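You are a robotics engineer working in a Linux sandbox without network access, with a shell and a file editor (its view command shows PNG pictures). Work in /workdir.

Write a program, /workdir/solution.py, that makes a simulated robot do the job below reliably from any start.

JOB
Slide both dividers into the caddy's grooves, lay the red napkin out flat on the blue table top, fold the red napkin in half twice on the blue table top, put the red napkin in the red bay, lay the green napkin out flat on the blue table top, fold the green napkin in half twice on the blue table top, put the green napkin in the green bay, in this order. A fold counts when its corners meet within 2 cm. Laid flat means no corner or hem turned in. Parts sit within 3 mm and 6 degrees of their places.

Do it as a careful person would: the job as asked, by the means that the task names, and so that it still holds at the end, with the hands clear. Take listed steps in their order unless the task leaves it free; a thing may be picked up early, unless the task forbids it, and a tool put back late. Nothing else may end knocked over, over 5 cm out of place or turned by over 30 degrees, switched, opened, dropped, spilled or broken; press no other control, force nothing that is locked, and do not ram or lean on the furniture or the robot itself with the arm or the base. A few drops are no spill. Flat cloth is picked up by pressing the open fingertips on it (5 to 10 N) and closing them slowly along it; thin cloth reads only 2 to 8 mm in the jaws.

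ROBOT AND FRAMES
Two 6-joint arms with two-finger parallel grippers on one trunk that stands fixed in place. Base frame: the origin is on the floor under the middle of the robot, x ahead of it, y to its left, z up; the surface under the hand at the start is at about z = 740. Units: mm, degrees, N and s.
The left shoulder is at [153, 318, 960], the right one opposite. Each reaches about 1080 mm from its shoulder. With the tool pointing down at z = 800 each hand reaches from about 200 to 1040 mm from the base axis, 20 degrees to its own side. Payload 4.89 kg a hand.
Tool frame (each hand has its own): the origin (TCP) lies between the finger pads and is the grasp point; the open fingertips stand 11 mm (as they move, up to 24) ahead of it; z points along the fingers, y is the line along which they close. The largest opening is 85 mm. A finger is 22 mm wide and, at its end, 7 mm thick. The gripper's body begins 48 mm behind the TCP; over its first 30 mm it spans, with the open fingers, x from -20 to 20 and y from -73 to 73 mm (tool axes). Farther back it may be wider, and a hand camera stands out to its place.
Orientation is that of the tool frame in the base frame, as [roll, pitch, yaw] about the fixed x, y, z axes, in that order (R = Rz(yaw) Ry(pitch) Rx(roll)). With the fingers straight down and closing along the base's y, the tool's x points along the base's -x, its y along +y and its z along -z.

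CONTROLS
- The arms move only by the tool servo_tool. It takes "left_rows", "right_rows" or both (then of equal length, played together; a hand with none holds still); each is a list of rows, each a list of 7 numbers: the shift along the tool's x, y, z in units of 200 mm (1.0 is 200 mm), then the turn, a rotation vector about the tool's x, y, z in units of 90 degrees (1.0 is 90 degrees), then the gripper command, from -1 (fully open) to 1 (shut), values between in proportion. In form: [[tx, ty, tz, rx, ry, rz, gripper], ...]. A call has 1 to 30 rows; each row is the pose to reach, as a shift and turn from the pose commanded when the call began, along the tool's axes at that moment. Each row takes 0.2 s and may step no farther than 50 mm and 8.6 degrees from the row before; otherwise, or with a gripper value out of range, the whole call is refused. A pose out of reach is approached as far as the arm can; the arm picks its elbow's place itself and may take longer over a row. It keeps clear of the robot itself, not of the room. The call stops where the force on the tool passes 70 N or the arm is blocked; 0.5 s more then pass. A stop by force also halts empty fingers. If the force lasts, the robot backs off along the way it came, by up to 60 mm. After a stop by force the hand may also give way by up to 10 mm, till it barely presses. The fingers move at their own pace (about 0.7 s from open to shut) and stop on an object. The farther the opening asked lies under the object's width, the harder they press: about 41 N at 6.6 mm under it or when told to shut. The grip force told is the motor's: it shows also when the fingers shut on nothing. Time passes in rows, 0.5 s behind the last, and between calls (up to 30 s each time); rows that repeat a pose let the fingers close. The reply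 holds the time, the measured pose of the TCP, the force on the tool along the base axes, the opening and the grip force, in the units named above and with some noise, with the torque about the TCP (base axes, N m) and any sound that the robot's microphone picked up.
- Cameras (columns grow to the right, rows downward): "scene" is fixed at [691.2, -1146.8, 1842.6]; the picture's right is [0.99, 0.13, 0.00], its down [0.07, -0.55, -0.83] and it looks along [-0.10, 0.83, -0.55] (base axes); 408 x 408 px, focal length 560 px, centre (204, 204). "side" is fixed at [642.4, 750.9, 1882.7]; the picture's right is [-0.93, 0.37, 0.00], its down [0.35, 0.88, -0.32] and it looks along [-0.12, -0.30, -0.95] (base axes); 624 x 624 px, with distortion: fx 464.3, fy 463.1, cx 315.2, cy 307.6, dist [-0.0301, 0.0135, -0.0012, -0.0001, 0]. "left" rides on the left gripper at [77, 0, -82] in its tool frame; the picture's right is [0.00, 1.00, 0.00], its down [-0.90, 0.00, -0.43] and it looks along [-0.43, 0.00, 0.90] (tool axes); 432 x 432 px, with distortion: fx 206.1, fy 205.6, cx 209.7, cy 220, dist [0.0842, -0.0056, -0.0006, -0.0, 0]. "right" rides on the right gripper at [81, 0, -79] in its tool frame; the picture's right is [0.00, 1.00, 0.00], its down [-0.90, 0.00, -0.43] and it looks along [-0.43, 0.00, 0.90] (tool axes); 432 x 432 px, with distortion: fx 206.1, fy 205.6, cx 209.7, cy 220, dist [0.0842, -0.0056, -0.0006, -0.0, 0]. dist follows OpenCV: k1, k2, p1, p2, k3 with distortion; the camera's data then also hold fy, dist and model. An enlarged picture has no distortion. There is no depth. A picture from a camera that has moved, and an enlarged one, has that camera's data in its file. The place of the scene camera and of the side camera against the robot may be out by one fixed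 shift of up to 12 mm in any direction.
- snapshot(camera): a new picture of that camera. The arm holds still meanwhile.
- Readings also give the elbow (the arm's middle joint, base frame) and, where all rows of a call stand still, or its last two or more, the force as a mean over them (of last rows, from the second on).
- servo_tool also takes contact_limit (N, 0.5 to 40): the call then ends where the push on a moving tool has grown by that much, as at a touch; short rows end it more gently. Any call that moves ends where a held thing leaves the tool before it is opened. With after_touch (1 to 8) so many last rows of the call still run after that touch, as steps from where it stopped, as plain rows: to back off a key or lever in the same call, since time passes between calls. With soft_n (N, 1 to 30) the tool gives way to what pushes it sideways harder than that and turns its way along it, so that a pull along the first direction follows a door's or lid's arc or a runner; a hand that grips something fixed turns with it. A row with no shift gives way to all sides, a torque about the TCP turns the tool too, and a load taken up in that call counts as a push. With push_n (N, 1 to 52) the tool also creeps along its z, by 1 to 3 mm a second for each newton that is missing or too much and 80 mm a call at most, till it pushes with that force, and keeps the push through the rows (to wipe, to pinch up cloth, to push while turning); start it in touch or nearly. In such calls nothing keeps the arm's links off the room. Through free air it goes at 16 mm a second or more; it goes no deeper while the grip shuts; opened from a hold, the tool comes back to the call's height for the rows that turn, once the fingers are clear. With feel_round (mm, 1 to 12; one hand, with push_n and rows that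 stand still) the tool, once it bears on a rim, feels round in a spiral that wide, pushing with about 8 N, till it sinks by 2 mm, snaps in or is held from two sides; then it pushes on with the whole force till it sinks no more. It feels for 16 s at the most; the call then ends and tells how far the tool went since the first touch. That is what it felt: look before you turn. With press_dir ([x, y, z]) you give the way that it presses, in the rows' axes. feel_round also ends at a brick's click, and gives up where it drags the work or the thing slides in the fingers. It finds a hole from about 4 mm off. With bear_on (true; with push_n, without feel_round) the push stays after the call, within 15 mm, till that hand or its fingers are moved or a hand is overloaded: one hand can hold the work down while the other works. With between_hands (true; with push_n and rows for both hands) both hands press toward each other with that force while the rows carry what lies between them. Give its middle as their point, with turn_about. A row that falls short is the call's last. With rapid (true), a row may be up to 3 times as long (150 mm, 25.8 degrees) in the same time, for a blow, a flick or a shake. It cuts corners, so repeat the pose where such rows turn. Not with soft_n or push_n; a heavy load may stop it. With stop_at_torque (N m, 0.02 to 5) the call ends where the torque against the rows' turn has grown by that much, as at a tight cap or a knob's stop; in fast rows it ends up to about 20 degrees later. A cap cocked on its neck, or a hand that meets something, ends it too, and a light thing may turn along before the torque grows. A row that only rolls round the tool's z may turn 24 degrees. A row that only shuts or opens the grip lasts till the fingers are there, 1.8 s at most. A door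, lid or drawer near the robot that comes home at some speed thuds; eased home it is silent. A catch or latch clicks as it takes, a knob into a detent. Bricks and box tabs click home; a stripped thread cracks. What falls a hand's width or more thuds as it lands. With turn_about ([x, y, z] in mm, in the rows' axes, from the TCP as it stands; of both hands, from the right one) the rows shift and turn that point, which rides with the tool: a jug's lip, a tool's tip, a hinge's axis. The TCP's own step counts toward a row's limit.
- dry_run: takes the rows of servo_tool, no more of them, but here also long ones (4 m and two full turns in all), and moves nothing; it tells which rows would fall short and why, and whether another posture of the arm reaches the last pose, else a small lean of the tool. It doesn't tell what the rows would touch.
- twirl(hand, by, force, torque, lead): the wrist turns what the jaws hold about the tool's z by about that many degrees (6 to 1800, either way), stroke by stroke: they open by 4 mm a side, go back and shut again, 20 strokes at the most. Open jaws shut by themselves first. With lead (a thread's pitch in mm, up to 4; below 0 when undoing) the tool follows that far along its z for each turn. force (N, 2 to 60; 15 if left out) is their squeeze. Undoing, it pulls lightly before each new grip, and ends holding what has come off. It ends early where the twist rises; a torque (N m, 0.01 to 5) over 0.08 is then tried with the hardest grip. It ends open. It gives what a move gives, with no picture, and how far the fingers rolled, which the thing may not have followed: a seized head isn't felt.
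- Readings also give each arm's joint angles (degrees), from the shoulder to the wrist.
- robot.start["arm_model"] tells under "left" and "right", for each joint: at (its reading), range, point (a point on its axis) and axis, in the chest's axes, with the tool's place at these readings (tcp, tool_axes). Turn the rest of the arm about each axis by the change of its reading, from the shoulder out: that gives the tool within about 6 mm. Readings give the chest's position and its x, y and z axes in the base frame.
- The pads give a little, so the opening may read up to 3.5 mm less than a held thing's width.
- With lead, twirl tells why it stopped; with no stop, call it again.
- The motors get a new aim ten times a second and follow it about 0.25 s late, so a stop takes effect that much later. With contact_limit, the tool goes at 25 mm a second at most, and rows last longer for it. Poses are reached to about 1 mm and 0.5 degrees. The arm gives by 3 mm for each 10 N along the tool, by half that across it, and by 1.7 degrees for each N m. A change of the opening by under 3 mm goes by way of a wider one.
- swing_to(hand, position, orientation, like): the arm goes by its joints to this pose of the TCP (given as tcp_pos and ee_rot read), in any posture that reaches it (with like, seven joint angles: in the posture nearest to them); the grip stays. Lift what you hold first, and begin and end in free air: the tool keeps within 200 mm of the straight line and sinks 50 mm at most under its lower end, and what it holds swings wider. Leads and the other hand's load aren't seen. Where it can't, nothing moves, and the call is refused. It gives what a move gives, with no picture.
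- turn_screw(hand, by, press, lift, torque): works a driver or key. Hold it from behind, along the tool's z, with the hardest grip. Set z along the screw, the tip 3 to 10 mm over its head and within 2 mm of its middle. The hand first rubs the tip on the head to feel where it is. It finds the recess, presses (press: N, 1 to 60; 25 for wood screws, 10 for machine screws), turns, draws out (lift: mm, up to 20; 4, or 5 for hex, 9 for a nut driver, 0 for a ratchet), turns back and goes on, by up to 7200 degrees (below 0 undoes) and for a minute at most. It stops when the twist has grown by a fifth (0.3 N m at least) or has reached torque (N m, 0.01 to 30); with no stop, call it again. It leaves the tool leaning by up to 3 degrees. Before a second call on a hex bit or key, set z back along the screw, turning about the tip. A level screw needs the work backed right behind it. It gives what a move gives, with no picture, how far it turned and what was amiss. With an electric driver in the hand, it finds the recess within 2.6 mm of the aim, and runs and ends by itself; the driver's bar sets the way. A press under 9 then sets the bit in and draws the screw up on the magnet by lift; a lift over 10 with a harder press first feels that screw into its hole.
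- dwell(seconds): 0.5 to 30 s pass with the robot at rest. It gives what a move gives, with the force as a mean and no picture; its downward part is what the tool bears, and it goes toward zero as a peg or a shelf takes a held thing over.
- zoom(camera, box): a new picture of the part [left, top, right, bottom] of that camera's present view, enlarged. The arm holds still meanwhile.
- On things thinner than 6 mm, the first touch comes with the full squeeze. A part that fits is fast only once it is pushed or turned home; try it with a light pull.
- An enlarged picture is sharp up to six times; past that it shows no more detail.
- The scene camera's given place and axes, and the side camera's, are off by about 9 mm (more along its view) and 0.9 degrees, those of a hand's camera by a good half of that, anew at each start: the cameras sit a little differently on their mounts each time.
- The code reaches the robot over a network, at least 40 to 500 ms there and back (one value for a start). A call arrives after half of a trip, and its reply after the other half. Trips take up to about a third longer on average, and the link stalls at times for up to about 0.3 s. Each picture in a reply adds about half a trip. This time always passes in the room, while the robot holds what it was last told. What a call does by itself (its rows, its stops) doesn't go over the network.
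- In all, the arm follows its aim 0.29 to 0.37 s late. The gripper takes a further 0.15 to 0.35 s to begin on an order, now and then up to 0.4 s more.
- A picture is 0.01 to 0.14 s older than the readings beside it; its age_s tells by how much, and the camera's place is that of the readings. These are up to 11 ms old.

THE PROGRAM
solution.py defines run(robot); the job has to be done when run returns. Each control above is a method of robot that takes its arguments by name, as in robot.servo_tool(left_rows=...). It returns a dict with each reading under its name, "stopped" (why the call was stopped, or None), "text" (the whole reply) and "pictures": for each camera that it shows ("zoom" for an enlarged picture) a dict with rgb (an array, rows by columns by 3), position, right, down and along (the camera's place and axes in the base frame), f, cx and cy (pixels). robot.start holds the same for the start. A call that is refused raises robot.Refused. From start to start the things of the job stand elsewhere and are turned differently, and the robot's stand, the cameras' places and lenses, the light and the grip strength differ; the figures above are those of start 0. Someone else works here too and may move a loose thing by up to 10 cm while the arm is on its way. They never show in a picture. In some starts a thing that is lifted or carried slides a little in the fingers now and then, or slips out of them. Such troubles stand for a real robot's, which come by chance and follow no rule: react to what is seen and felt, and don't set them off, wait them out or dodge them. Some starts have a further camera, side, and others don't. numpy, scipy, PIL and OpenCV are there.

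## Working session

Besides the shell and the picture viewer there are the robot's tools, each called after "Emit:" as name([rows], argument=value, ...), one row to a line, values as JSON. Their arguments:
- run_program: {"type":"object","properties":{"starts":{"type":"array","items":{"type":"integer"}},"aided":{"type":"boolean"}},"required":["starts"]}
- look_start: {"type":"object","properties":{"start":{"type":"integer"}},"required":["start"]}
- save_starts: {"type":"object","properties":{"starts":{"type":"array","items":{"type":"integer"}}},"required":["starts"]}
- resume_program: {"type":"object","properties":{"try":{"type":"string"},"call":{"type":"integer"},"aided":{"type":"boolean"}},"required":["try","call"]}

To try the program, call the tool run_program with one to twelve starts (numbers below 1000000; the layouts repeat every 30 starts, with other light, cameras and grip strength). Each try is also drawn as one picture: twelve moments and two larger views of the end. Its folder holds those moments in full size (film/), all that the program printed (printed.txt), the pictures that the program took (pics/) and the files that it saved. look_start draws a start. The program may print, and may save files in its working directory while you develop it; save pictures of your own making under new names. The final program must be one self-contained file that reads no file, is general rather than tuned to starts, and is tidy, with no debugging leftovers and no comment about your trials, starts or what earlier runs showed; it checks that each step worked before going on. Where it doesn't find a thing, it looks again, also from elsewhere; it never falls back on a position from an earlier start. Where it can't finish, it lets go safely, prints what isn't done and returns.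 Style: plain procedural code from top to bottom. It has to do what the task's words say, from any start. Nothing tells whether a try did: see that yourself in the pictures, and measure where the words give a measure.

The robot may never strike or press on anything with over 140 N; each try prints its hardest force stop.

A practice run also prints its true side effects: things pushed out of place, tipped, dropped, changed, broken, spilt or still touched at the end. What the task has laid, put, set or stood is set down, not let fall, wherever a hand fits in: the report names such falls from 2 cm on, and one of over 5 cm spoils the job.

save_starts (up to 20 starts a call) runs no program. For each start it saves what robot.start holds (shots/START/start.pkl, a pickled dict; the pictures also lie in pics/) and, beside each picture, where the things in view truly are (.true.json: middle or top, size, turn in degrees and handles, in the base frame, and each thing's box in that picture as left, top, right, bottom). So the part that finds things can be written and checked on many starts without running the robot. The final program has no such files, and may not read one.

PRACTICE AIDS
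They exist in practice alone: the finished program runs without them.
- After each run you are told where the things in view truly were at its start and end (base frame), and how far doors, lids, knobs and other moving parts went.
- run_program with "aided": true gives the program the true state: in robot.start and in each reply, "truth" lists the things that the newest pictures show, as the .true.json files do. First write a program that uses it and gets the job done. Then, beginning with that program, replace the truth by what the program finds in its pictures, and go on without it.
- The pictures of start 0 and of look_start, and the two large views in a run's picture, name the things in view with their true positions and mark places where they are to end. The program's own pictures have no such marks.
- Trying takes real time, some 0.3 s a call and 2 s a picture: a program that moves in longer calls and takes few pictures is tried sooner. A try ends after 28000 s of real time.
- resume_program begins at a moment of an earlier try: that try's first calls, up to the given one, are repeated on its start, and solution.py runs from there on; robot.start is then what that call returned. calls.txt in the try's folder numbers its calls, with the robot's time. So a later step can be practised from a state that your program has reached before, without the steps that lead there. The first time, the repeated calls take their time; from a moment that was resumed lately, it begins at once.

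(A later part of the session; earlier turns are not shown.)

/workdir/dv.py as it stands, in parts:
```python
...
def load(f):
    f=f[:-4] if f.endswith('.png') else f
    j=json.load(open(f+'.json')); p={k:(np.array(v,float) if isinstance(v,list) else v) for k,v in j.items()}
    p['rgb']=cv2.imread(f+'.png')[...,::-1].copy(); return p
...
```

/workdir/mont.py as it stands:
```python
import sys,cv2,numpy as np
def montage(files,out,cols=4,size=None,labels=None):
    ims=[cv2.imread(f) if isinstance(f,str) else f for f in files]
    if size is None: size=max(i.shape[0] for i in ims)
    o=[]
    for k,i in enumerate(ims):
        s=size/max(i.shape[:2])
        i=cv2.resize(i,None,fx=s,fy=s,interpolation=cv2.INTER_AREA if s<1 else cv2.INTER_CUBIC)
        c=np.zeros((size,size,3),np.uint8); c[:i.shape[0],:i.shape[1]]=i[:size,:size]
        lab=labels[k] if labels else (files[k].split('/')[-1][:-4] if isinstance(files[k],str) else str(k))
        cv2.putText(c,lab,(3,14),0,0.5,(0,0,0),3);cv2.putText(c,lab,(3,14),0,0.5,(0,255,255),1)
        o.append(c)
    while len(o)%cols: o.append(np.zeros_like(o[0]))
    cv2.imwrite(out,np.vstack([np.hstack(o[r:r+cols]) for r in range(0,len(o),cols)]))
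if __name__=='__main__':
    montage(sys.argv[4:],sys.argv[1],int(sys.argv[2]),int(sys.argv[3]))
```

View /workdir/v/a.png

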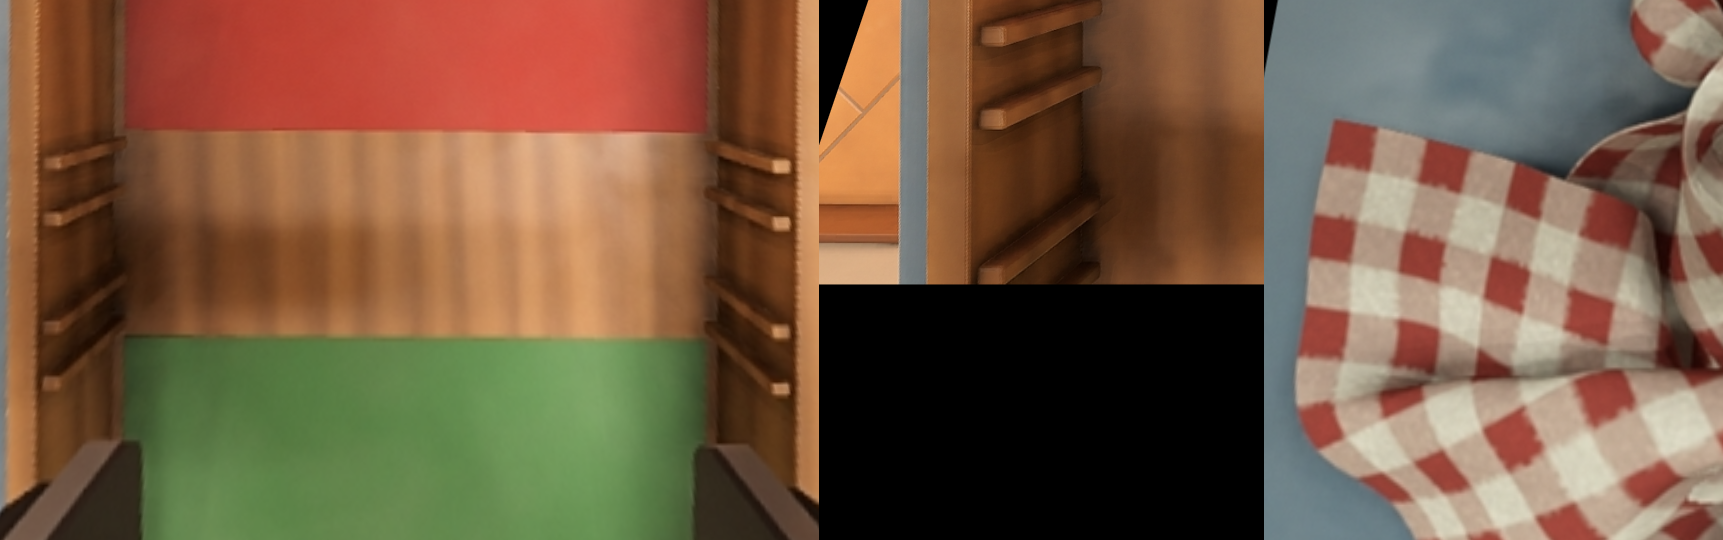

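```bash
cd /workdir; cat > lib0.py <<'E'
import numpy as np, time, cv2
from scipy.spatial.transform import Rotation as Rot
S = {}
def pose(h):
    r = S['r']
    return np.array(r[h+'_tcp_pos'], float), Rot.from_euler('xyz', r[h+'_ee_rot'], degrees=True).as_matrix()
def rot(axis, deg):
    a = np.array(axis, float); return Rot.from_rotvec(a/np.linalg.norm(a)*deg, degrees=True).as_matrix()
def down(yaw, pitch=0):
    return rot([0,0,1], yaw) @ rot([0,1,0], -pitch) @ np.diag([-1., 1, -1])
def tip(w): return np.sqrt(57.15**2-(w/2-4.9)**2)-32.6
def play(paths, **opt):
    n = max(len(p) for p in paths.values())
    for k in range(0, n, 30):
        args = {}
        for h, path in paths.items():
            p0, R0 = pose(h) if k == 0 else paths[h][min(k, len(path))-1][:2]
            rows = []
            for i in range(k, min(n, k+30)):
                p, R, w = path[min(i, len(path)-1)]
                rows.append([float(v) for v in list(R0.T@(p-p0)/200)+list(Rot.from_matrix(R0.T@R).as_rotvec(degrees=True)/90)+[np.clip(1-2*w/85,-1,1)]])
            args[h+'_rows'] = rows; S['w'][h] = w
        S['r'] = S['robot'].servo_tool(**args, **opt)
        if S['r']['stopped']: print('  stopped:', S['r']['stopped']); break
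    return S['r']['stopped']
def route(ways, step=45, turn=8):
    cur = {h: (*pose(h), S['w'][h]) for h in ways}; out = {h: [] for h in ways}
    for i in range(max(len(w) for w in ways.values())):
        nxt = {}; n = 1
        for h in ways:
            t = ways[h][min(i, len(ways[h])-1)]; t = list(t)+[None]*(3-len(t)) if isinstance(t, tuple) else [t, None, None]
            t = [cur[h][j] if t[j] is None else t[j] for j in range(3)]; t[0] = np.array(t[0], float); nxt[h] = t
            n = max(n, np.linalg.norm(t[0]-cur[h][0])/step, Rot.from_matrix(cur[h][1].T@t[1]).magnitude()*57.3/turn)
        n = int(np.ceil(n))
        for h in ways:
            (p0, R0, w0), (p1, R1, w1) = cur[h], nxt[h]; rv = Rot.from_matrix(R0.T@R1).as_rotvec()
            out[h] += [(p0+(p1-p0)*k/n, R0@Rot.from_rotvec(rv*k/n).as_matrix(), w0+(w1-w0)*k/n) for k in range(1, n+1)]
        cur = nxt
    return out
def go(h, *ways, step=45, turn=8, **opt): return play(route({h: ways}, step, turn), **opt)
def go2(l, r, step=45, turn=8, **opt): return play(route({'left': l, 'right': r}, step, turn), **opt)
def grip(h, w, n=4, **opt):
    hs = [h] if isinstance(h, str) else h
    return play({h: [(*pose(h), S['w'][h]+(w-S['w'][h])*k/n) for k in range(1, n+1)]+[(*pose(h), w)]*2 for h in hs}, **opt)
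def up(h, dz, **k): return go(h, pose(h)[0]+[0, 0, dz], **k)
def things(name, r=None): return [t for t in (r or S['r']).get('truth', []) if t['name'] == name]
def st(h, tag=''):
    r = S['r']; print(tag, h, r['clock'], r[h+'_tcp_pos'], r[h+'_ee_rot'], 'F', r[h+'_force'], 'w', r[h+'_gripper_width'], r[h+'_grip_force'], 'real', round(time.time()-S['t0']))
def nap(c, tag=''):
    t = things(c+' napkin')
    if not t: t = things(c+' napkin', S['robot'].snapshot(camera='side'))
    t = t[0]; print(tag, c, np.array(t['own_corners']).astype(int).tolist(), 'open', t['lies_open'], 'top', t['top_z'], {k: v for k, v in t.items() if k not in ('name','centre','corners','own_corners','lies_open','top_z','box')})
    return np.array(t['own_corners'])
def px(p, X):
    d = np.asarray(X, float)-p['position']; z = d@p['along']; x = d@p['right']/z; y = d@p['down']/z
    s = 1+p['dist'][0]*(x*x+y*y)+p['dist'][1]*(x*x+y*y)**2 if 'dist' in p else 1
    return np.array([p['f']*x*s+p['cx'], p['f']*y*s+p['cy']]), z
def see(cam, X, size):
    if cam in ('left', 'right'):
        p0, R0 = pose(cam); p = dict(position=p0+R0@[79,0,-80], right=R0@[0,1,0], down=R0@[-.902,0,-.431], along=R0@[-.431,0,.902], f=206., cx=210, cy=220, dist=[.084,-.0056]); n = 432
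    else:
        p = S['fixed'][cam]; n = p['rgb'].shape[0]
    c, z = px(p, X); a = min(max(size/2*p['f']/z, 20), n/2); c = np.clip(c, a, n-a)
    return S['robot'].zoom(camera=cam, box=[int(v) for v in (c[0]-a, c[1]-a, c[0]+a, c[1]+a)])['pictures']['zoom']
def aim(eye, target, upv=(0,0,1)):
    a = np.array(target, float)-eye; a /= np.linalg.norm(a); r = np.cross(a, upv); r /= np.linalg.norm(r); d = np.cross(a, r)
    R = np.stack([r, d, a], 1)@np.array([[0,1,0],[-.902,0,-.431],[-.431,0,.902]])
    R = Rot.from_matrix(R).as_matrix()
    return np.array(eye)-R@[79,0,-80], R
def pinch(h, xy, R, w=30, f=7, n=8, z0=740, lift=60):
    t = np.array([xy[0], xy[1], z0])-R[:, 2]*tip(w)
    go(h, (t+[0,0,lift], R, w), t+[0,0,8])
    o = {'press_dir': [float(v) for v in R.T@[0,0,-1]]} if R[2,2] > -.999 else {}
    go(h, t+[0,0,-8], step=3, contact_limit=3); st(h, 'touch')
    grip(h, w, 3, push_n=f, **o); st(h, 'press')
    grip(h, 0, n, push_n=f, **o); st(h, 'shut')
def begin(robot):
    S['robot'] = robot; S['t0'] = time.time(); S['r'] = robot.start
    if 'left_tcp_pos' not in S['r']: S['r'] = robot.dwell(seconds=0.5)
    S['w'] = {h: (0 if S['r'][h+'_grip_force'] > 5 else S['r'][h+'_gripper_width']) for h in ('left', 'right')}
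    S['fixed'] = {c: robot.start['pictures'].get(c) or robot.snapshot(camera=c)['pictures'][c] for c in ('side', 'scene')}
E
cat > e.py <<'E'
def run(robot):
    begin(robot)
    ds = sorted(things('divider'), key=lambda t: t['centre'][0])
    go('right', ((400, -200, 1000), down(0)))
    for d, gx in zip(ds[::-1], (612, 566)):
        c = np.array(d['centre']); R = down(d['yaw'])
        go('left', ((c[0], c[1], 860), R, 40), (c[0], c[1], 790)+np.zeros(3))
        grip('left', 0); st('left', 'held')
        go('left', np.array([c[0], c[1], 860]), ((gx, 45, 860), down(-90)), np.array([gx, 45, 842]))
        for i in range(3):
            st('left'); go('left', ((gx, 45, 840), down(-90)))
        st('left'); print(things('divider'))
        robot.snapshot(camera='left')
        go('left', np.array([gx, 45, 790]), step=5, contact_limit=8); st('left', 'in')
        grip('left', 25); up('left', 80)
        print(things('divider'))
    c = nap('red')
    go('left', ((450, 600, 900), down(0)))
    go('right', aim(np.array([480, 120, 1000]), (450, 600, 760)))
    pinch('left', c[2][:2]+[10, 20], down(0))
    see('right', c[2], 200); see('left', c[2], 120)
    nap('red')
    up('left', 60, step=20); st('left'); nap('red')
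    see('right', c[2], 200)
    go('left', np.array([520, 480, 1250]), step=30); st('left'); nap('red')
    robot.dwell(seconds=1)
    see('right', (520, 480, 1000), 600)
    see('side', (520, 480, 1000), 600)
    see('scene', (520, 480, 1000), 600)
    st('left'); nap('red')
E
cat lib0.py e.py > solution.py
```

```text
(no output)
```

Emit:
run_program(starts=[0], aided=true)

```text
start 0: the program ran to its end; ended at 62 s after 36 calls; force stops 0; side effects: napkin red is still touched; picture: runs/004_start0/film.png
truly, at the start (base frame, mm): divider middle [576.0, 360.0, 766.0], turned -58.0 degrees; divider middle [692.0, 323.0, 766.0], turned -92.0 degrees; red napkin middle [475.0, 701.0, 759.0], its own corners [[462.0, 781.0, 741.0], [390.0, 681.0, 764.0], [434.0, 593.0, 741.0], [567.0, 773.0, 741.0]], 31% lying open; blue table top top [608.0, 380.0, 740.0], turned -90.0 degrees; red bay top [463.0, 45.0, 746.0], turned -90.0 degrees; green napkin middle [695.0, 690.0, 757.0], its own corners [[692.0, 796.0, 759.0], [682.0, 703.0, 741.0], [690.0, 562.0, 741.0], [730.0, 737.0, 741.0]], 25% lying open; green bay top [715.0, 45.0, 746.0], turned -90.0 degrees; table caddy middle [589.0, 45.0, 762.0], turned -90.0 degrees
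truly, at the end (base frame, mm): divider middle [572.0, 49.0, 772.0], turned -90.0 degrees; divider middle [616.0, 50.0, 772.0], turned -90.0 degrees; red napkin middle [547.0, 480.0, 1031.0], its own corners [[497.0, 491.0, 837.0], [580.0, 457.0, 959.0], [508.0, 479.0, 1214.0], [557.0, 428.0, 962.0]], 11% lying open; blue table top top [608.0, 380.0, 740.0], turned -90.0 degrees; red bay top [467.0, 49.0, 746.0], turned -90.0 degrees; green napkin middle [695.0, 690.0, 757.0], its own corners [[692.0, 796.0, 759.0], [682.0, 703.0, 741.0], [690.0, 562.0, 741.0], [730.0, 737.0, 741.0]], 25% lying open; green bay top [719.0, 48.0, 746.0], turned -90.0 degrees; table caddy middle [593.0, 49.0, 762.0], turned -90.0 degrees
7, -0.6, -0.8] w 10.0 40.7 real 44
 left 29.3 [566.5, 44.4, 839.9] [179.6, 0.0, 90.2] F [0.7, 0.0, -0.5] w 10.0 40.9 real 47
 left 30.1 [565.5, 45.4, 839.7] [-179.9, 0.1, 89.7] F [-0.1, 0.2, -1.1] w 10.0 41.4 real 48
 left 31.0 [565.5, 45.4, 840.5] [-179.9, 0.1, 90.2] F [-0.9, 0.5, -1.3] w 10.0 40.8 real 50
[{'name': 'divider', 'centre': [565.0, 45.0, 817.0], 'size': [198.0, 10.0, 52.0], 'yaw': -90.0, 'tilt': 0, 'foot_top_z': [791.0, 844.0]}, {'name': 'divider', 'centre': [612.0, 46.0, 772.0], 'size': [198.0, 10.0, 52.0], 'yaw': -90.0, 'tilt': 0, 'foot_top_z': [746.0, 798.0]}]
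  stopped: stopped in row 4 (left hand): the force on the tool changed by as much as was asked; the commanded pose now lies on the row's line, as far along as the tool got
in left 32.6 [565.8, 45.4, 831.4] [-180.0, 0.1, 90.4] F [0.6, -0.8, -1.4] w 10.0 40.8 real 54
[{'name': 'divider', 'centre': [567.0, 45.0, 772.0], 'size': [198.0, 10.0, 52.0], 'yaw': -90.0, 'tilt': 0, 'foot_top_z': [746.0, 798.0]}, {'name': 'divider', 'centre': [612.0, 46.0, 772.0], 'size': [198.0, 10.0, 52.0], 'yaw': -90.0, 'tilt': 0, 'foot_top_z': [746.0, 798.0]}]
 red [[462, 781, 741], [390, 681, 764], [434, 593, 741], [567, 773, 741]] open 0.31 top 801.0 {}
  stopped: stopped in row 15 (right hand): the arm was blocked (forearm on something outside); the commanded pose is now the measured one
  stopped: stopped in row 5 (left hand): the force on the tool changed by as much as was asked; the commanded pose now lies on the row's line, as far along as the tool got
touch left 46.7 [444.8, 612.8, 765.0] [179.9, -0.3, 179.8] F [0.4, 0.1, 0.2] w 30.1 0.3 real 75
press left 48.4 [444.4, 612.8, 764.6] [179.9, -0.1, 179.7] F [-2.0, -2.8, 17.2] w 30.1 1.6 real 82
shut left 54.1 [444.3, 612.8, 765.1] [-179.9, 0.0, -179.8] F [-6.4, -7.0, 35.1] w 0.9 40.8 real 108
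 red [[461, 781, 741], [390, 682, 764], [435, 599, 740], [567, 773, 741]] open 0.3 top 801.0 {}
 left 55.6 [443.6, 612.3, 823.2] [180.0, 0.0, -179.8] F [-0.8, 0.0, -0.1] w 0.9 40.7 real 118
 red [[461, 781, 741], [391, 682, 764], [428, 609, 791], [570, 770, 741]] open 0.29 top 802.0 {}
 left 59.6 [521.3, 479.1, 1250.7] [180.0, 0.0, -179.8] F [0.1, 0.4, -0.7] w 0.9 41.0 real 139
 red [[490, 479, 838], [586, 451, 960], [508, 479, 1214], [579, 430, 963]] open 0.11 top 1230.0 {}
 left 59.6 [521.3, 479.1, 1250.7] [180.0, 0.0, -179.8] F [0.1, 0.4, -0.7] w 0.9 41.0 real 150
 red [[490, 479, 838], [586, 451, 960], [508, 479, 1214], [579, 430, 963]] open 0.11 top 1230.0 {}
```

```bash
cd /workdir; cut -c1-330 runs/004_start0/printed.txt | head -12; ls runs/004_start0/pics/*.png; python3 mont.py v/a.png 4 450 $(ls runs/004_start0/pics/*.png | grep -v /000) runs/004_start0/film/0[789]*
```

```text
held left 8.3 [690.3, 322.7, 790.2] [179.9, -0.2, 87.8] F [-0.6, 0.5, -0.7] w 10.1 41.0 real 10
 left 11.0 [613.8, 44.5, 841.7] [179.9, 0.2, 90.1] F [0.9, 0.4, -0.2] w 10.1 40.7 real 15
 left 11.8 [612.6, 45.5, 840.5] [179.9, 0.2, 90.1] F [0.6, -0.5, -1.2] w 10.1 40.9 real 17
 left 12.7 [611.9, 45.8, 839.9] [-179.5, -0.3, 90.1] F [0.8, -0.1, -0.8] w 10.1 40.7 real 18
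 left 13.6 [611.8, 44.7, 840.9] [179.9, 0.2, 90.1] F [-0.2, 0.0, -0.4] w 10.1 40.7 real 20
[{'name': 'divider', 'centre': [576.0, 360.0, 766.0], 'size': [198.0, 10.0, 52.0], 'yaw': -58.0, 'tilt': 0, 'foot_top_z': [740.0, 792.0]}, {'name': 'divider', 'centre': [612.0, 45.0, 817.0], 'size': [198.0, 10.0, 52.0], 'yaw': -90.0, 'tilt': 0, 'foot_top_z': [790.0, 843.0]}]
  stopped: stopped in row 11 (left hand): the force on the tool changed by as much as was asked; the commanded pose now lies on the row's line, as far along as the tool got
in left 16.7 [611.8, 45.1, 796.2] [179.9, 0.0, 90.0] F [0.4, -1.3, 0.5] w 10.1 41.0 real 27
[{'name': 'divider', 'centre': [576.0, 360.0, 766.0], 'size': [198.0, 10.0, 52.0], 'yaw': -58.0, 'tilt': 0, 'foot_top_z': [740.0, 792.0]}, {'name': 'divider', 'centre': [612.0, 46.0, 772.0], 'size': [198.0, 10.0, 52.0], 'yaw': -90.0, 'tilt': 0, 'foot_top_z': [746.0, 798.0]}]
held left 25.5 [576.6, 360.6, 789.1] [-179.9, 0.3, 121.8] F [0.5, -0.4, -0.6] w 10.0 40.8 real 39
 left 28.4 [567.4, 45.1, 842.1] [-179.8, -0.4, 90.1] F [-0.7, -0.6, -0.8] w 10.0 40.7 real 44
 left 29.3 [566.5, 44.4, 839.9] [179.6, 0.0, 90.2] F [0.7, 0.0, -0.5] w 10.0 40.9 real 47
runs/004_start0/pics/000_left.png
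runs/004_start0/pics/000_right.png
runs/004_start0/pics/000_scene.png
runs/004_start0/pics/000_side.png
runs/004_start0/pics/010_left.png
runs/004_start0/pics/023_left.png
runs/004_start0/pics/036_zoom.png
runs/004_start0/pics/037_zoom.png
runs/004_start0/pics/039_zoom.png
runs/004_start0/pics/043_zoom.png
runs/004_start0/pics/044_zoom.png
runs/004_start0/pics/045_zoom.png
```

View /workdir/v/a.png

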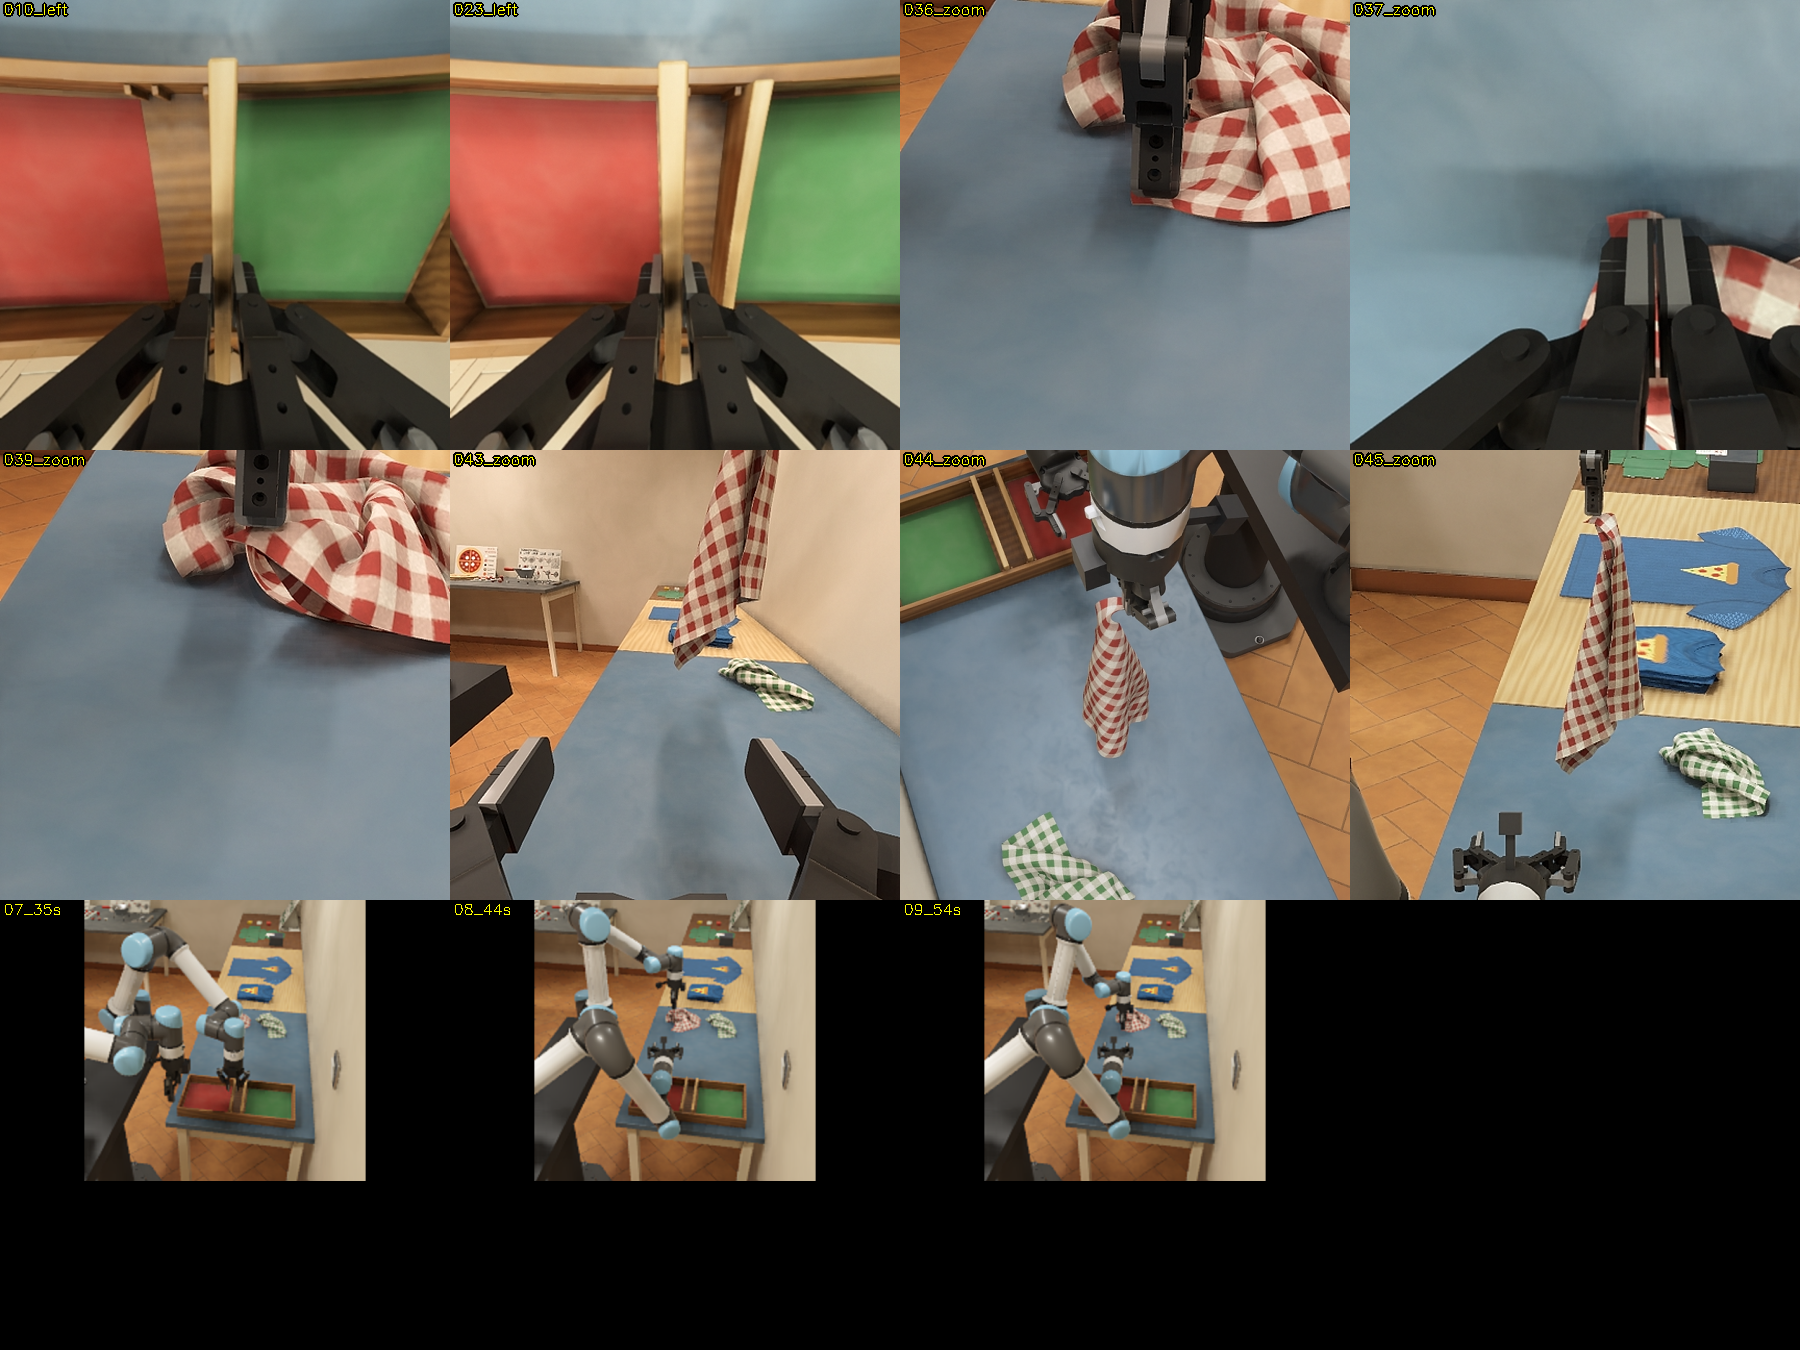

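```bash
cd /workdir; sed -n 18,36p runs/004_start0/calls.txt | tr '\n' ';'; cat > kin.py <<'E'
import numpy as np, pickle
from scipy.spatial.transform import Rotation as Rot
from scipy.optimize import least_squares
M=pickle.load(open('/workdir/shots/0/start.pkl','rb'))['arm_model']
def fk(h,q):
    m=M[h]; R=np.eye(3); t=np.zeros(3); pts=[]
    for i in range(7):
        p=np.array(m['point'][i]); pts.append(R@p+t+[0,0,960])
        Q=Rot.from_rotvec(np.array(m['axis'][i])*np.radians(q[i]-m['at'][i])).as_matrix()
        t=t+R@(p-Q@p); R=R@Q
    return R@m['tcp']+t+[0,0,960], R@np.array(m['tool_axes']).T, np.array(pts)
def ik(h,p,R,q0=None):
    m=M[h]; idx=[0,1,3,4,5,6]; q=np.array(m['at'] if q0 is None else q0,float)
    lo,hi=np.array(m['range'])[idx].T; lo[-1]=-400; hi[-1]=400
    def f(x):
        q[idx]=x; a,B,_=fk(h,q); return np.r_[a-p,Rot.from_matrix(B.T@R).as_rotvec()*300]
    s=least_squares(f,q[idx].copy(),bounds=(lo,hi)); q[idx]=s.x
    return q.copy(),np.linalg.norm(s.fun),fk(h,q)[2]
E
python3 - <<'E'
from kin import *
exec(open('lib0.py').read())
for tilt in (0,15,25,35):
    print('tilt',tilt)
    for z in (765,900,1050,1150):
        o=[]
        for x in (350,450,550,650,750,800):
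            ym=None
            for y in range(100,650,20):
                d=np.array([x-60,y+420,0.]); d/=np.linalg.norm(d)
                R=rot(np.cross(d,[0,0,1]),tilt)@down(0)
                q,e,pts=ik('right',np.array([x,y,z]),R)
                if e>1 or q[3]<12: break
                ym=y; w=pts[4]
            o.append((x,ym,int(w[2])))
        print(z,o)
E
```

```text
18 31.1 s snapshot;19 32.6 s servo_tool;20 35.3 s servo_tool;21 36.3 s servo_tool;22 39.8 s servo_tool;23 43.7 s servo_tool;24 45.2 s servo_tool;25 46.7 s servo_tool;26 48.4 s servo_tool;27 54.1 s servo_tool;28 54.2 s zoom;29 54.3 s zoom;30 55.6 s servo_tool;31 55.7 s zoom;32 59.6 s servo_tool;33 61.2 s dwell;34 61.2 s zoom;35 61.4 s zoom;36 61.5 s zoom;tilt 0
765 [(350, 440, 1007), (450, 400, 1007), (550, 340, 1007), (650, 280, 1007), (750, 180, 1007), (800, 120, 1007)]
900 [(350, 420, 1142), (450, 380, 1142), (550, 320, 1142), (650, 260, 1142), (750, 160, 1142), (800, None, 1142)]
1050 [(350, 380, 1292), (450, 320, 1292), (550, 260, 1292), (650, 180, 1292), (750, None, 1292), (800, None, 1292)]
1150 [(350, 320, 1392), (450, 260, 1392), (550, 200, 1392), (650, 100, 1392), (750, None, 1392), (800, None, 1392)]
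tilt 15
765 [(350, 500, 973), (450, 480, 973), (550, 420, 973), (650, 360, 973), (750, 260, 973), (800, 220, 973)]
900 [(350, 500, 1108), (450, 460, 1108), (550, 400, 1108), (650, 340, 1108), (750, 240, 1108), (800, 200, 1108)]
1050 [(350, 440, 1258), (450, 400, 1258), (550, 360, 1258), (650, 280, 1258), (750, 180, 1258), (800, 120, 1258)]
1150 [(350, 400, 1358), (450, 360, 1358), (550, 300, 1358), (650, 220, 1358), (750, 120, 1358), (800, None, 1358)]
tilt 25
765 [(350, 540, 942), (450, 500, 942), (550, 460, 942), (650, 400, 942), (750, 320, 942), (800, 260, 942)]
900 [(350, 540, 1077), (450, 500, 1077), (550, 440, 1077), (650, 380, 1077), (750, 300, 1077), (800, 260, 1077)]
1050 [(350, 500, 1227), (450, 460, 1227), (550, 400, 1227), (650, 340, 1227), (750, 260, 1227), (800, 200, 1227)]
1150 [(350, 460, 1327), (450, 420, 1327), (550, 360, 1327), (650, 280, 1327), (750, 200, 1327), (800, 140, 1327)]
tilt 35
765 [(350, 580, 906), (450, 540, 906), (550, 480, 906), (650, 420, 906), (750, 360, 906), (800, 300, 906)]
900 [(350, 560, 1041), (450, 540, 1041), (550, 480, 1041), (650, 420, 1041), (750, 340, 1041), (800, 300, 1041)]
1050 [(350, 540, 1191), (450, 500, 1191), (550, 460, 1191), (650, 400, 1191), (750, 300, 1191), (800, 260, 1191)]
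1150 [(350, 500, 1291), (450, 460, 1291), (550, 420, 1291), (650, 340, 1291), (750, 260, 1291), (800, 200, 1291)]
```

```bash
cd /workdir; cat >> lib0.py <<'E'
def pinch(h, xy, R, w=30, sink=2.0, n=8, z0=741, lift=60):
    t = np.array([xy[0], xy[1], z0])-R[:, 2]*tip(w)
    go(h, (t+[0,0,lift], R, w), t+[0,0,10])
    go(h, t+[0,0,-sink], step=4); st(h, 'touch')
    go(h, *[(pose(h)[0]+[0,0,(k%2)*.3+tip(w*(1-k/n))-tip(w)], None, w*(1-k/n)) for k in range(1, n+1)]); st(h, 'shut')
def top(x, y, size=480, z=1150):
    go('left', ((x-10, y, z), down(0)))
    return see('left', (x, y, 740), size)
E
cat > e.py <<'E'
def run(robot):
    begin(robot)
    c = nap('red')
    pinch('left', c[2][:2]+[10, 20], down(0))
    go('left', np.array([450, 610, 900]), np.array([450, 560, 1200]), np.array([480, 640, 1200]), step=35); st('left'); nap('red')
    go('left', np.array([480, 620, 1130]), np.array([480, 300, 800]), np.array([480, 230, 770]), step=30); st('left'); nap('red')
    grip('left', 30, 1); up('left', 60); nap('red')
    top(500, 430, 520)
    st('left'); nap('red')
E
cat lib0.py e.py > solution.py
```

```text
(no output)
```

Emit:
resume_program(try="runs/004_start0", call=22, aided=true)

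```text
start 0: the program ran to its end; ended at 63 s after 11 calls; force stops 0; side effects: none; picture: runs/005_start0/film.png
truly, at the start (base frame, mm): divider middle [576.0, 360.0, 766.0], turned -58.0 degrees; divider middle [692.0, 323.0, 766.0], turned -92.0 degrees; red napkin middle [475.0, 701.0, 759.0], its own corners [[462.0, 781.0, 741.0], [390.0, 681.0, 764.0], [434.0, 593.0, 741.0], [567.0, 773.0, 741.0]], 31% lying open; blue table top top [608.0, 380.0, 740.0], turned -90.0 degrees; red bay top [463.0, 45.0, 746.0], turned -90.0 degrees; green napkin middle [695.0, 690.0, 757.0], its own corners [[692.0, 796.0, 759.0], [682.0, 703.0, 741.0], [690.0, 562.0, 741.0], [730.0, 737.0, 741.0]], 25% lying open; green bay top [715.0, 45.0, 746.0], turned -90.0 degrees; table caddy middle [589.0, 45.0, 762.0], turned -90.0 degrees
truly, at the end (base frame, mm): divider middle [567.0, 45.0, 772.0], turned -90.0 degrees; divider middle [612.0, 46.0, 772.0], turned -90.0 degrees; red napkin middle [520.0, 411.0, 747.0], its own corners [[490.0, 609.0, 741.0], [518.0, 485.0, 741.0], [467.0, 224.0, 749.0], [494.0, 455.0, 741.0]], 44% lying open; blue table top top [608.0, 380.0, 740.0], turned -90.0 degrees; red bay top [463.0, 45.0, 746.0], turned -90.0 degrees; green napkin middle [695.0, 690.0, 757.0], its own corners [[692.0, 796.0, 759.0], [682.0, 703.0, 741.0], [690.0, 562.0, 741.0], [730.0, 737.0, 741.0]], 25% lying open; green bay top [715.0, 45.0, 746.0], turned -90.0 degrees; table caddy middle [589.0, 45.0, 762.0], turned -90.0 degrees
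 red [[462, 781, 741], [390, 681, 764], [434, 593, 741], [567, 773, 741]] open 0.31 top 801.0 {}
touch left 43.0 [443.7, 614.0, 764.7] [179.9, 0.4, 179.8] F [0.5, 0.1, 4.2] w 29.9 0.1 real 8
shut left 48.4 [443.8, 613.3, 765.1] [179.5, 0.2, 179.8] F [-4.1, -4.5, 29.1] w 1.6 41.0 real 30
 left 52.2 [479.6, 642.6, 1198.5] [179.8, 0.1, 179.8] F [0.0, 0.6, 0.1] w 1.6 40.8 real 51
 red [[494, 737, 809], [537, 650, 924], [467, 634, 1162], [507, 647, 906]] open 0.13 top 1185.0 {}
 left 57.3 [483.2, 230.1, 769.5] [179.8, 0.1, 179.8] F [-0.3, 1.0, 1.9] w 1.6 40.4 real 76
 red [[490, 609, 741], [518, 484, 741], [468, 241, 740], [494, 454, 741]] open 0.44 top 761.0 {}
 red [[490, 609, 741], [518, 485, 741], [467, 224, 749], [494, 455, 741]] open 0.44 top 761.0 {}
 left 62.6 [489.0, 430.4, 1150.5] [-179.8, 0.2, -179.7] F [0.4, 0.1, 0.4] w 29.3 0.1 real 88
 red [[490, 609, 741], [518, 485, 741], [467, 224, 749], [494, 455, 741]] open 0.44 top 761.0 {}
```

```bash
cd /workdir; cat runs/005_start0/calls.txt | tail -12| tr '\n' ';'; python3 mont.py v/a.png 1 700 $(ls runs/005_start0/pics/*zoom.png)
```

```text
22 39.8 s servo_tool;23 39.8 s snapshot;24 40.0 s snapshot;25 41.5 s servo_tool;26 43.0 s servo_tool;27 48.4 s servo_tool;28 52.2 s servo_tool;29 57.3 s servo_tool;30 59.0 s servo_tool;31 60.1 s servo_tool;32 62.6 s servo_tool;33 62.7 s zoom;
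```

View /workdir/v/a.png

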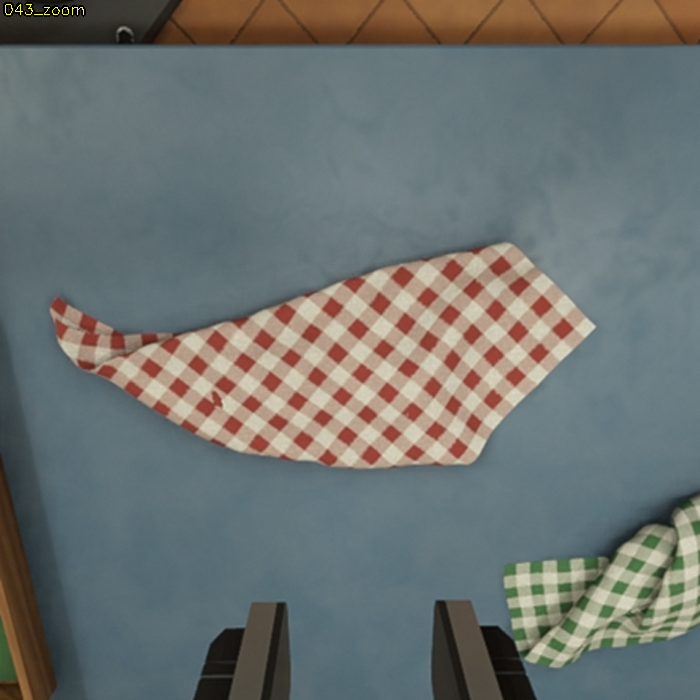

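```bash
cd /workdir; cat >> lib0.py <<'E'
def unit(v): v = np.array(v, float); return v/np.linalg.norm(v)
def ang(v): return np.degrees(np.arctan2(v[1], v[0]))
def wrap(a, lo=-180, per=360): return (a-lo) % per+lo
def A(*v): return np.array(v, float)
def release(hs, w=30, dz=60):
    hs = [hs] if isinstance(hs, str) else hs
    play(route({h: [(pose(h)[0], None, w), pose(h)[0]+[0,0,15], pose(h)[0]+[0,0,dz]] for h in hs}, step=25))
E
cat > e.py <<'E'
def run(robot):
    begin(robot)
    c = nap('red')
    C = c[0][:2]; e = unit(A(592, 517)-C); n = A(e[1], -e[0])
    P = C+e*122+n*20
    y0 = wrap(ang(n)-90, -90, 180); print(P, ang(n), y0)
    pinch('left', P, down(y0), n=3)
    y1 = y0+wrap(180-ang(n))
    go('left', A(*P, 900), A(P[0]-30, P[1]-40, 1130), (A(380, 350, 1130), down(y1)), step=35); st('left'); nap('red')
    robot.dwell(seconds=1)
    see('scene', (380, 350, 920), 500)
    go('left', A(390, 350, 1070), A(660, 350, 800), A(720, 350, 770), step=30); st('left'); nap('red')
    release('left'); nap('red')
    top(540, 350, 520)
    st('left'); nap('red')
E
cat lib0.py e.py > solution.py
```

```text
(no output)
```

Emit:
resume_program(try="runs/005_start0", call=33, aided=true)

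```text
start 0: the program ran to its end; ended at 89 s after 12 calls; force stops 0; side effects: none; picture: runs/006_start0/film.png
truly, at the start (base frame, mm): divider middle [576.0, 360.0, 766.0], turned -58.0 degrees; divider middle [692.0, 323.0, 766.0], turned -92.0 degrees; red napkin middle [475.0, 701.0, 759.0], its own corners [[462.0, 781.0, 741.0], [390.0, 681.0, 764.0], [434.0, 593.0, 741.0], [567.0, 773.0, 741.0]], 31% lying open; blue table top top [608.0, 380.0, 740.0], turned -90.0 degrees; red bay top [463.0, 45.0, 746.0], turned -90.0 degrees; green napkin middle [695.0, 690.0, 757.0], its own corners [[692.0, 796.0, 759.0], [682.0, 703.0, 741.0], [690.0, 562.0, 741.0], [730.0, 737.0, 741.0]], 25% lying open; green bay top [715.0, 45.0, 746.0], turned -90.0 degrees; table caddy middle [589.0, 45.0, 762.0], turned -90.0 degrees
truly, at the end (base frame, mm): divider middle [567.0, 45.0, 772.0], turned -90.0 degrees; divider middle [612.0, 46.0, 772.0], turned -90.0 degrees; red napkin middle [593.0, 325.0, 749.0], its own corners [[727.0, 368.0, 741.0], [436.0, 386.0, 741.0], [473.0, 305.0, 741.0], [613.0, 369.0, 741.0]], 46% lying open; blue table top top [608.0, 380.0, 740.0], turned -90.0 degrees; red bay top [463.0, 45.0, 746.0], turned -90.0 degrees; green napkin middle [695.0, 690.0, 757.0], its own corners [[692.0, 796.0, 759.0], [682.0, 703.0, 741.0], [690.0, 562.0, 741.0], [730.0, 737.0, 741.0]], 25% lying open; green bay top [715.0, 45.0, 746.0], turned -90.0 degrees; table caddy middle [589.0, 45.0, 762.0], turned -90.0 degrees
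 red [[490, 609, 741], [518, 485, 741], [467, 224, 749], [494, 455, 741]] open 0.44 top 761.0 {}
[567.19813087 512.43681555] -132.04922089099367 -42.049220890993666
touch left 66.9 [567.7, 512.2, 764.9] [-180.0, -0.4, 138.0] F [-0.4, 1.3, 5.4] w 29.6 0.3 real 9
shut left 73.6 [567.9, 512.5, 765.2] [179.9, 0.1, 138.0] F [1.7, -0.5, 5.6] w 2.2 5.1 real 32
 left 77.9 [380.9, 348.4, 1128.4] [-179.7, -0.2, 89.7] F [0.1, 1.1, 0.1] w 1.7 41.0 real 52
 red [[409, 434, 1062], [310, 375, 830], [382, 281, 809], [416, 344, 979]] open 0.16 top 1119.0 {}
 left 83.9 [720.1, 351.4, 770.0] [-179.8, -0.3, 89.8] F [-0.2, 0.3, 0.9] w 1.7 40.8 real 73
 red [[725, 364, 740], [436, 386, 741], [473, 305, 741], [614, 369, 741]] open 0.45 top 777.0 {}
 red [[727, 368, 741], [436, 386, 741], [473, 305, 741], [613, 369, 741]] open 0.46 top 777.0 {}
 left 89.2 [530.3, 349.5, 1150.7] [-179.8, -0.2, 179.9] F [0.6, -0.1, 0.3] w 29.7 0.1 real 81
 red [[727, 368, 741], [436, 386, 741], [473, 305, 741], [613, 369, 741]] open 0.46 top 777.0 {}
```

```bash
cd /workdir; cat > last.sh <<'E'
#!/bin/bash
# last.sh cols size : montage of the newest run's own zooms
d=$(ls -d runs/*/ | tail -1); tail -1 $d/calls.txt
python3 mont.py v/a.png ${1:-3} ${2:-500} $(ls $d/pics/*zoom.png | tail -${3:-12})
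E
chmod +x last.sh; ./last.sh 2 600 2
```

```text
45 89.3 s zoom
```

View /workdir/v/a.png

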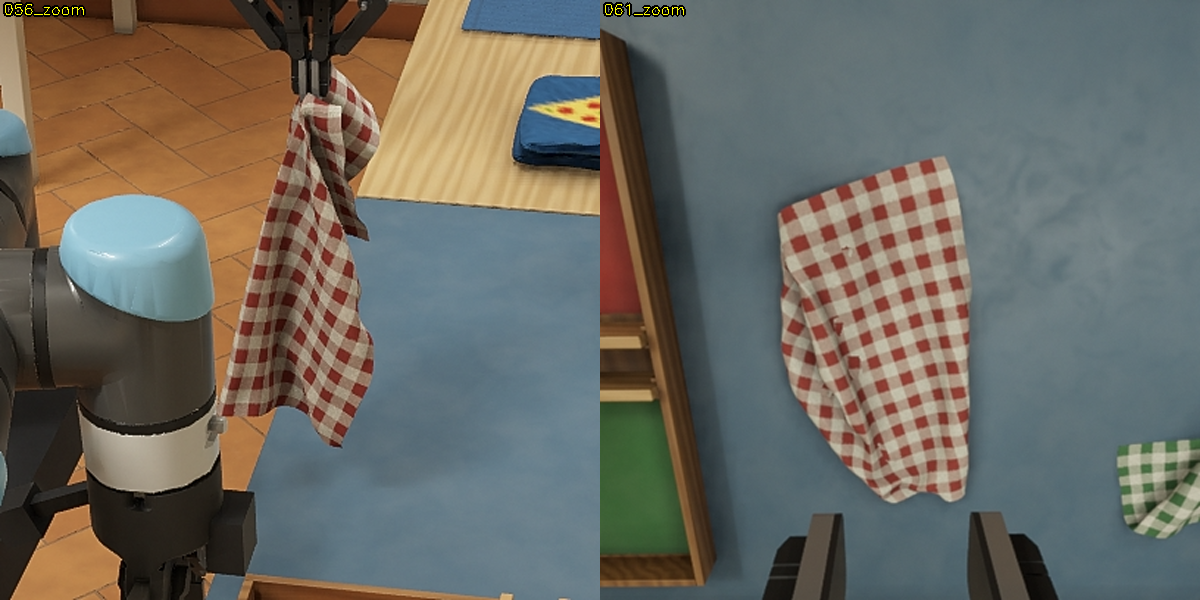

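```bash
cd /workdir; cat >> lib0.py <<'E'
def pinch2(T, w=30, sink=2.0, n=2, z0=741, lift=70):
    t = {h: A(T[h][0][0], T[h][0][1], z0)-T[h][1][:, 2]*tip(w) for h in T}
    play(route({h: [(t[h]+[0,0,lift], T[h][1], w), t[h]+[0,0,10]] for h in T}))
    play(route({h: [t[h]+[0,0,-sink]] for h in T}, step=4))
    for h in T: st(h, 'touch')
    play({h: [(pose(h)[0], pose(h)[1], w*(1-k/n)) for k in range(1, n+1)]+[(*pose(h), 0)] for h in T})
    for h in T: st(h, 'shut')
def yaw_of(h): R = pose(h)[1]; return ang(R[:, 1])-90
E
cat > e.py <<'E'
def run(robot):
    begin(robot)
    c = nap('red')
    C = c[0][:2]; e = unit(A(592, 517)-C); n = A(e[1], -e[0])
    P = C+e*80+n*20
    y0 = wrap(ang(n)-90, -90, 180)
    go2([(A(*P, 900), down(y0))], [(A(478, 243, 900), down(60))])
    pinch2({'left': (P, down(y0)), 'right': ((478, 243), down(60))}, w=34)
    go2([A(*P, 900), (A(620, 500, 1060), down(y0+10))], [A(478, 243, 900), (A(620, 190, 1060), down(70))], step=35); nap('red')
    for i in range(6):
        go('left', pose('left')[0]+[0, 10, 0]); st('left'); st('right')
        if S['r']['left_force'][1] < -4: break
    see('side', (620, 350, 920), 500)
    L, R = pose('left')[0], pose('right')[0]; L[1] -= 5
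    go2([A(620, L[1], 1020), A(450, L[1], 800), A(390, L[1], 767)], [A(620, R[1], 1020), A(450, R[1], 800), A(390, R[1], 767)], step=30); st('left'); st('right'); nap('red')
    release(['left', 'right']); nap('red')
    go('right', A(400, 100, 900))
    top(540, 370, 520)
    st('left'); nap('red')
E
cat lib0.py e.py > solution.py
```

```text
(no output)
```

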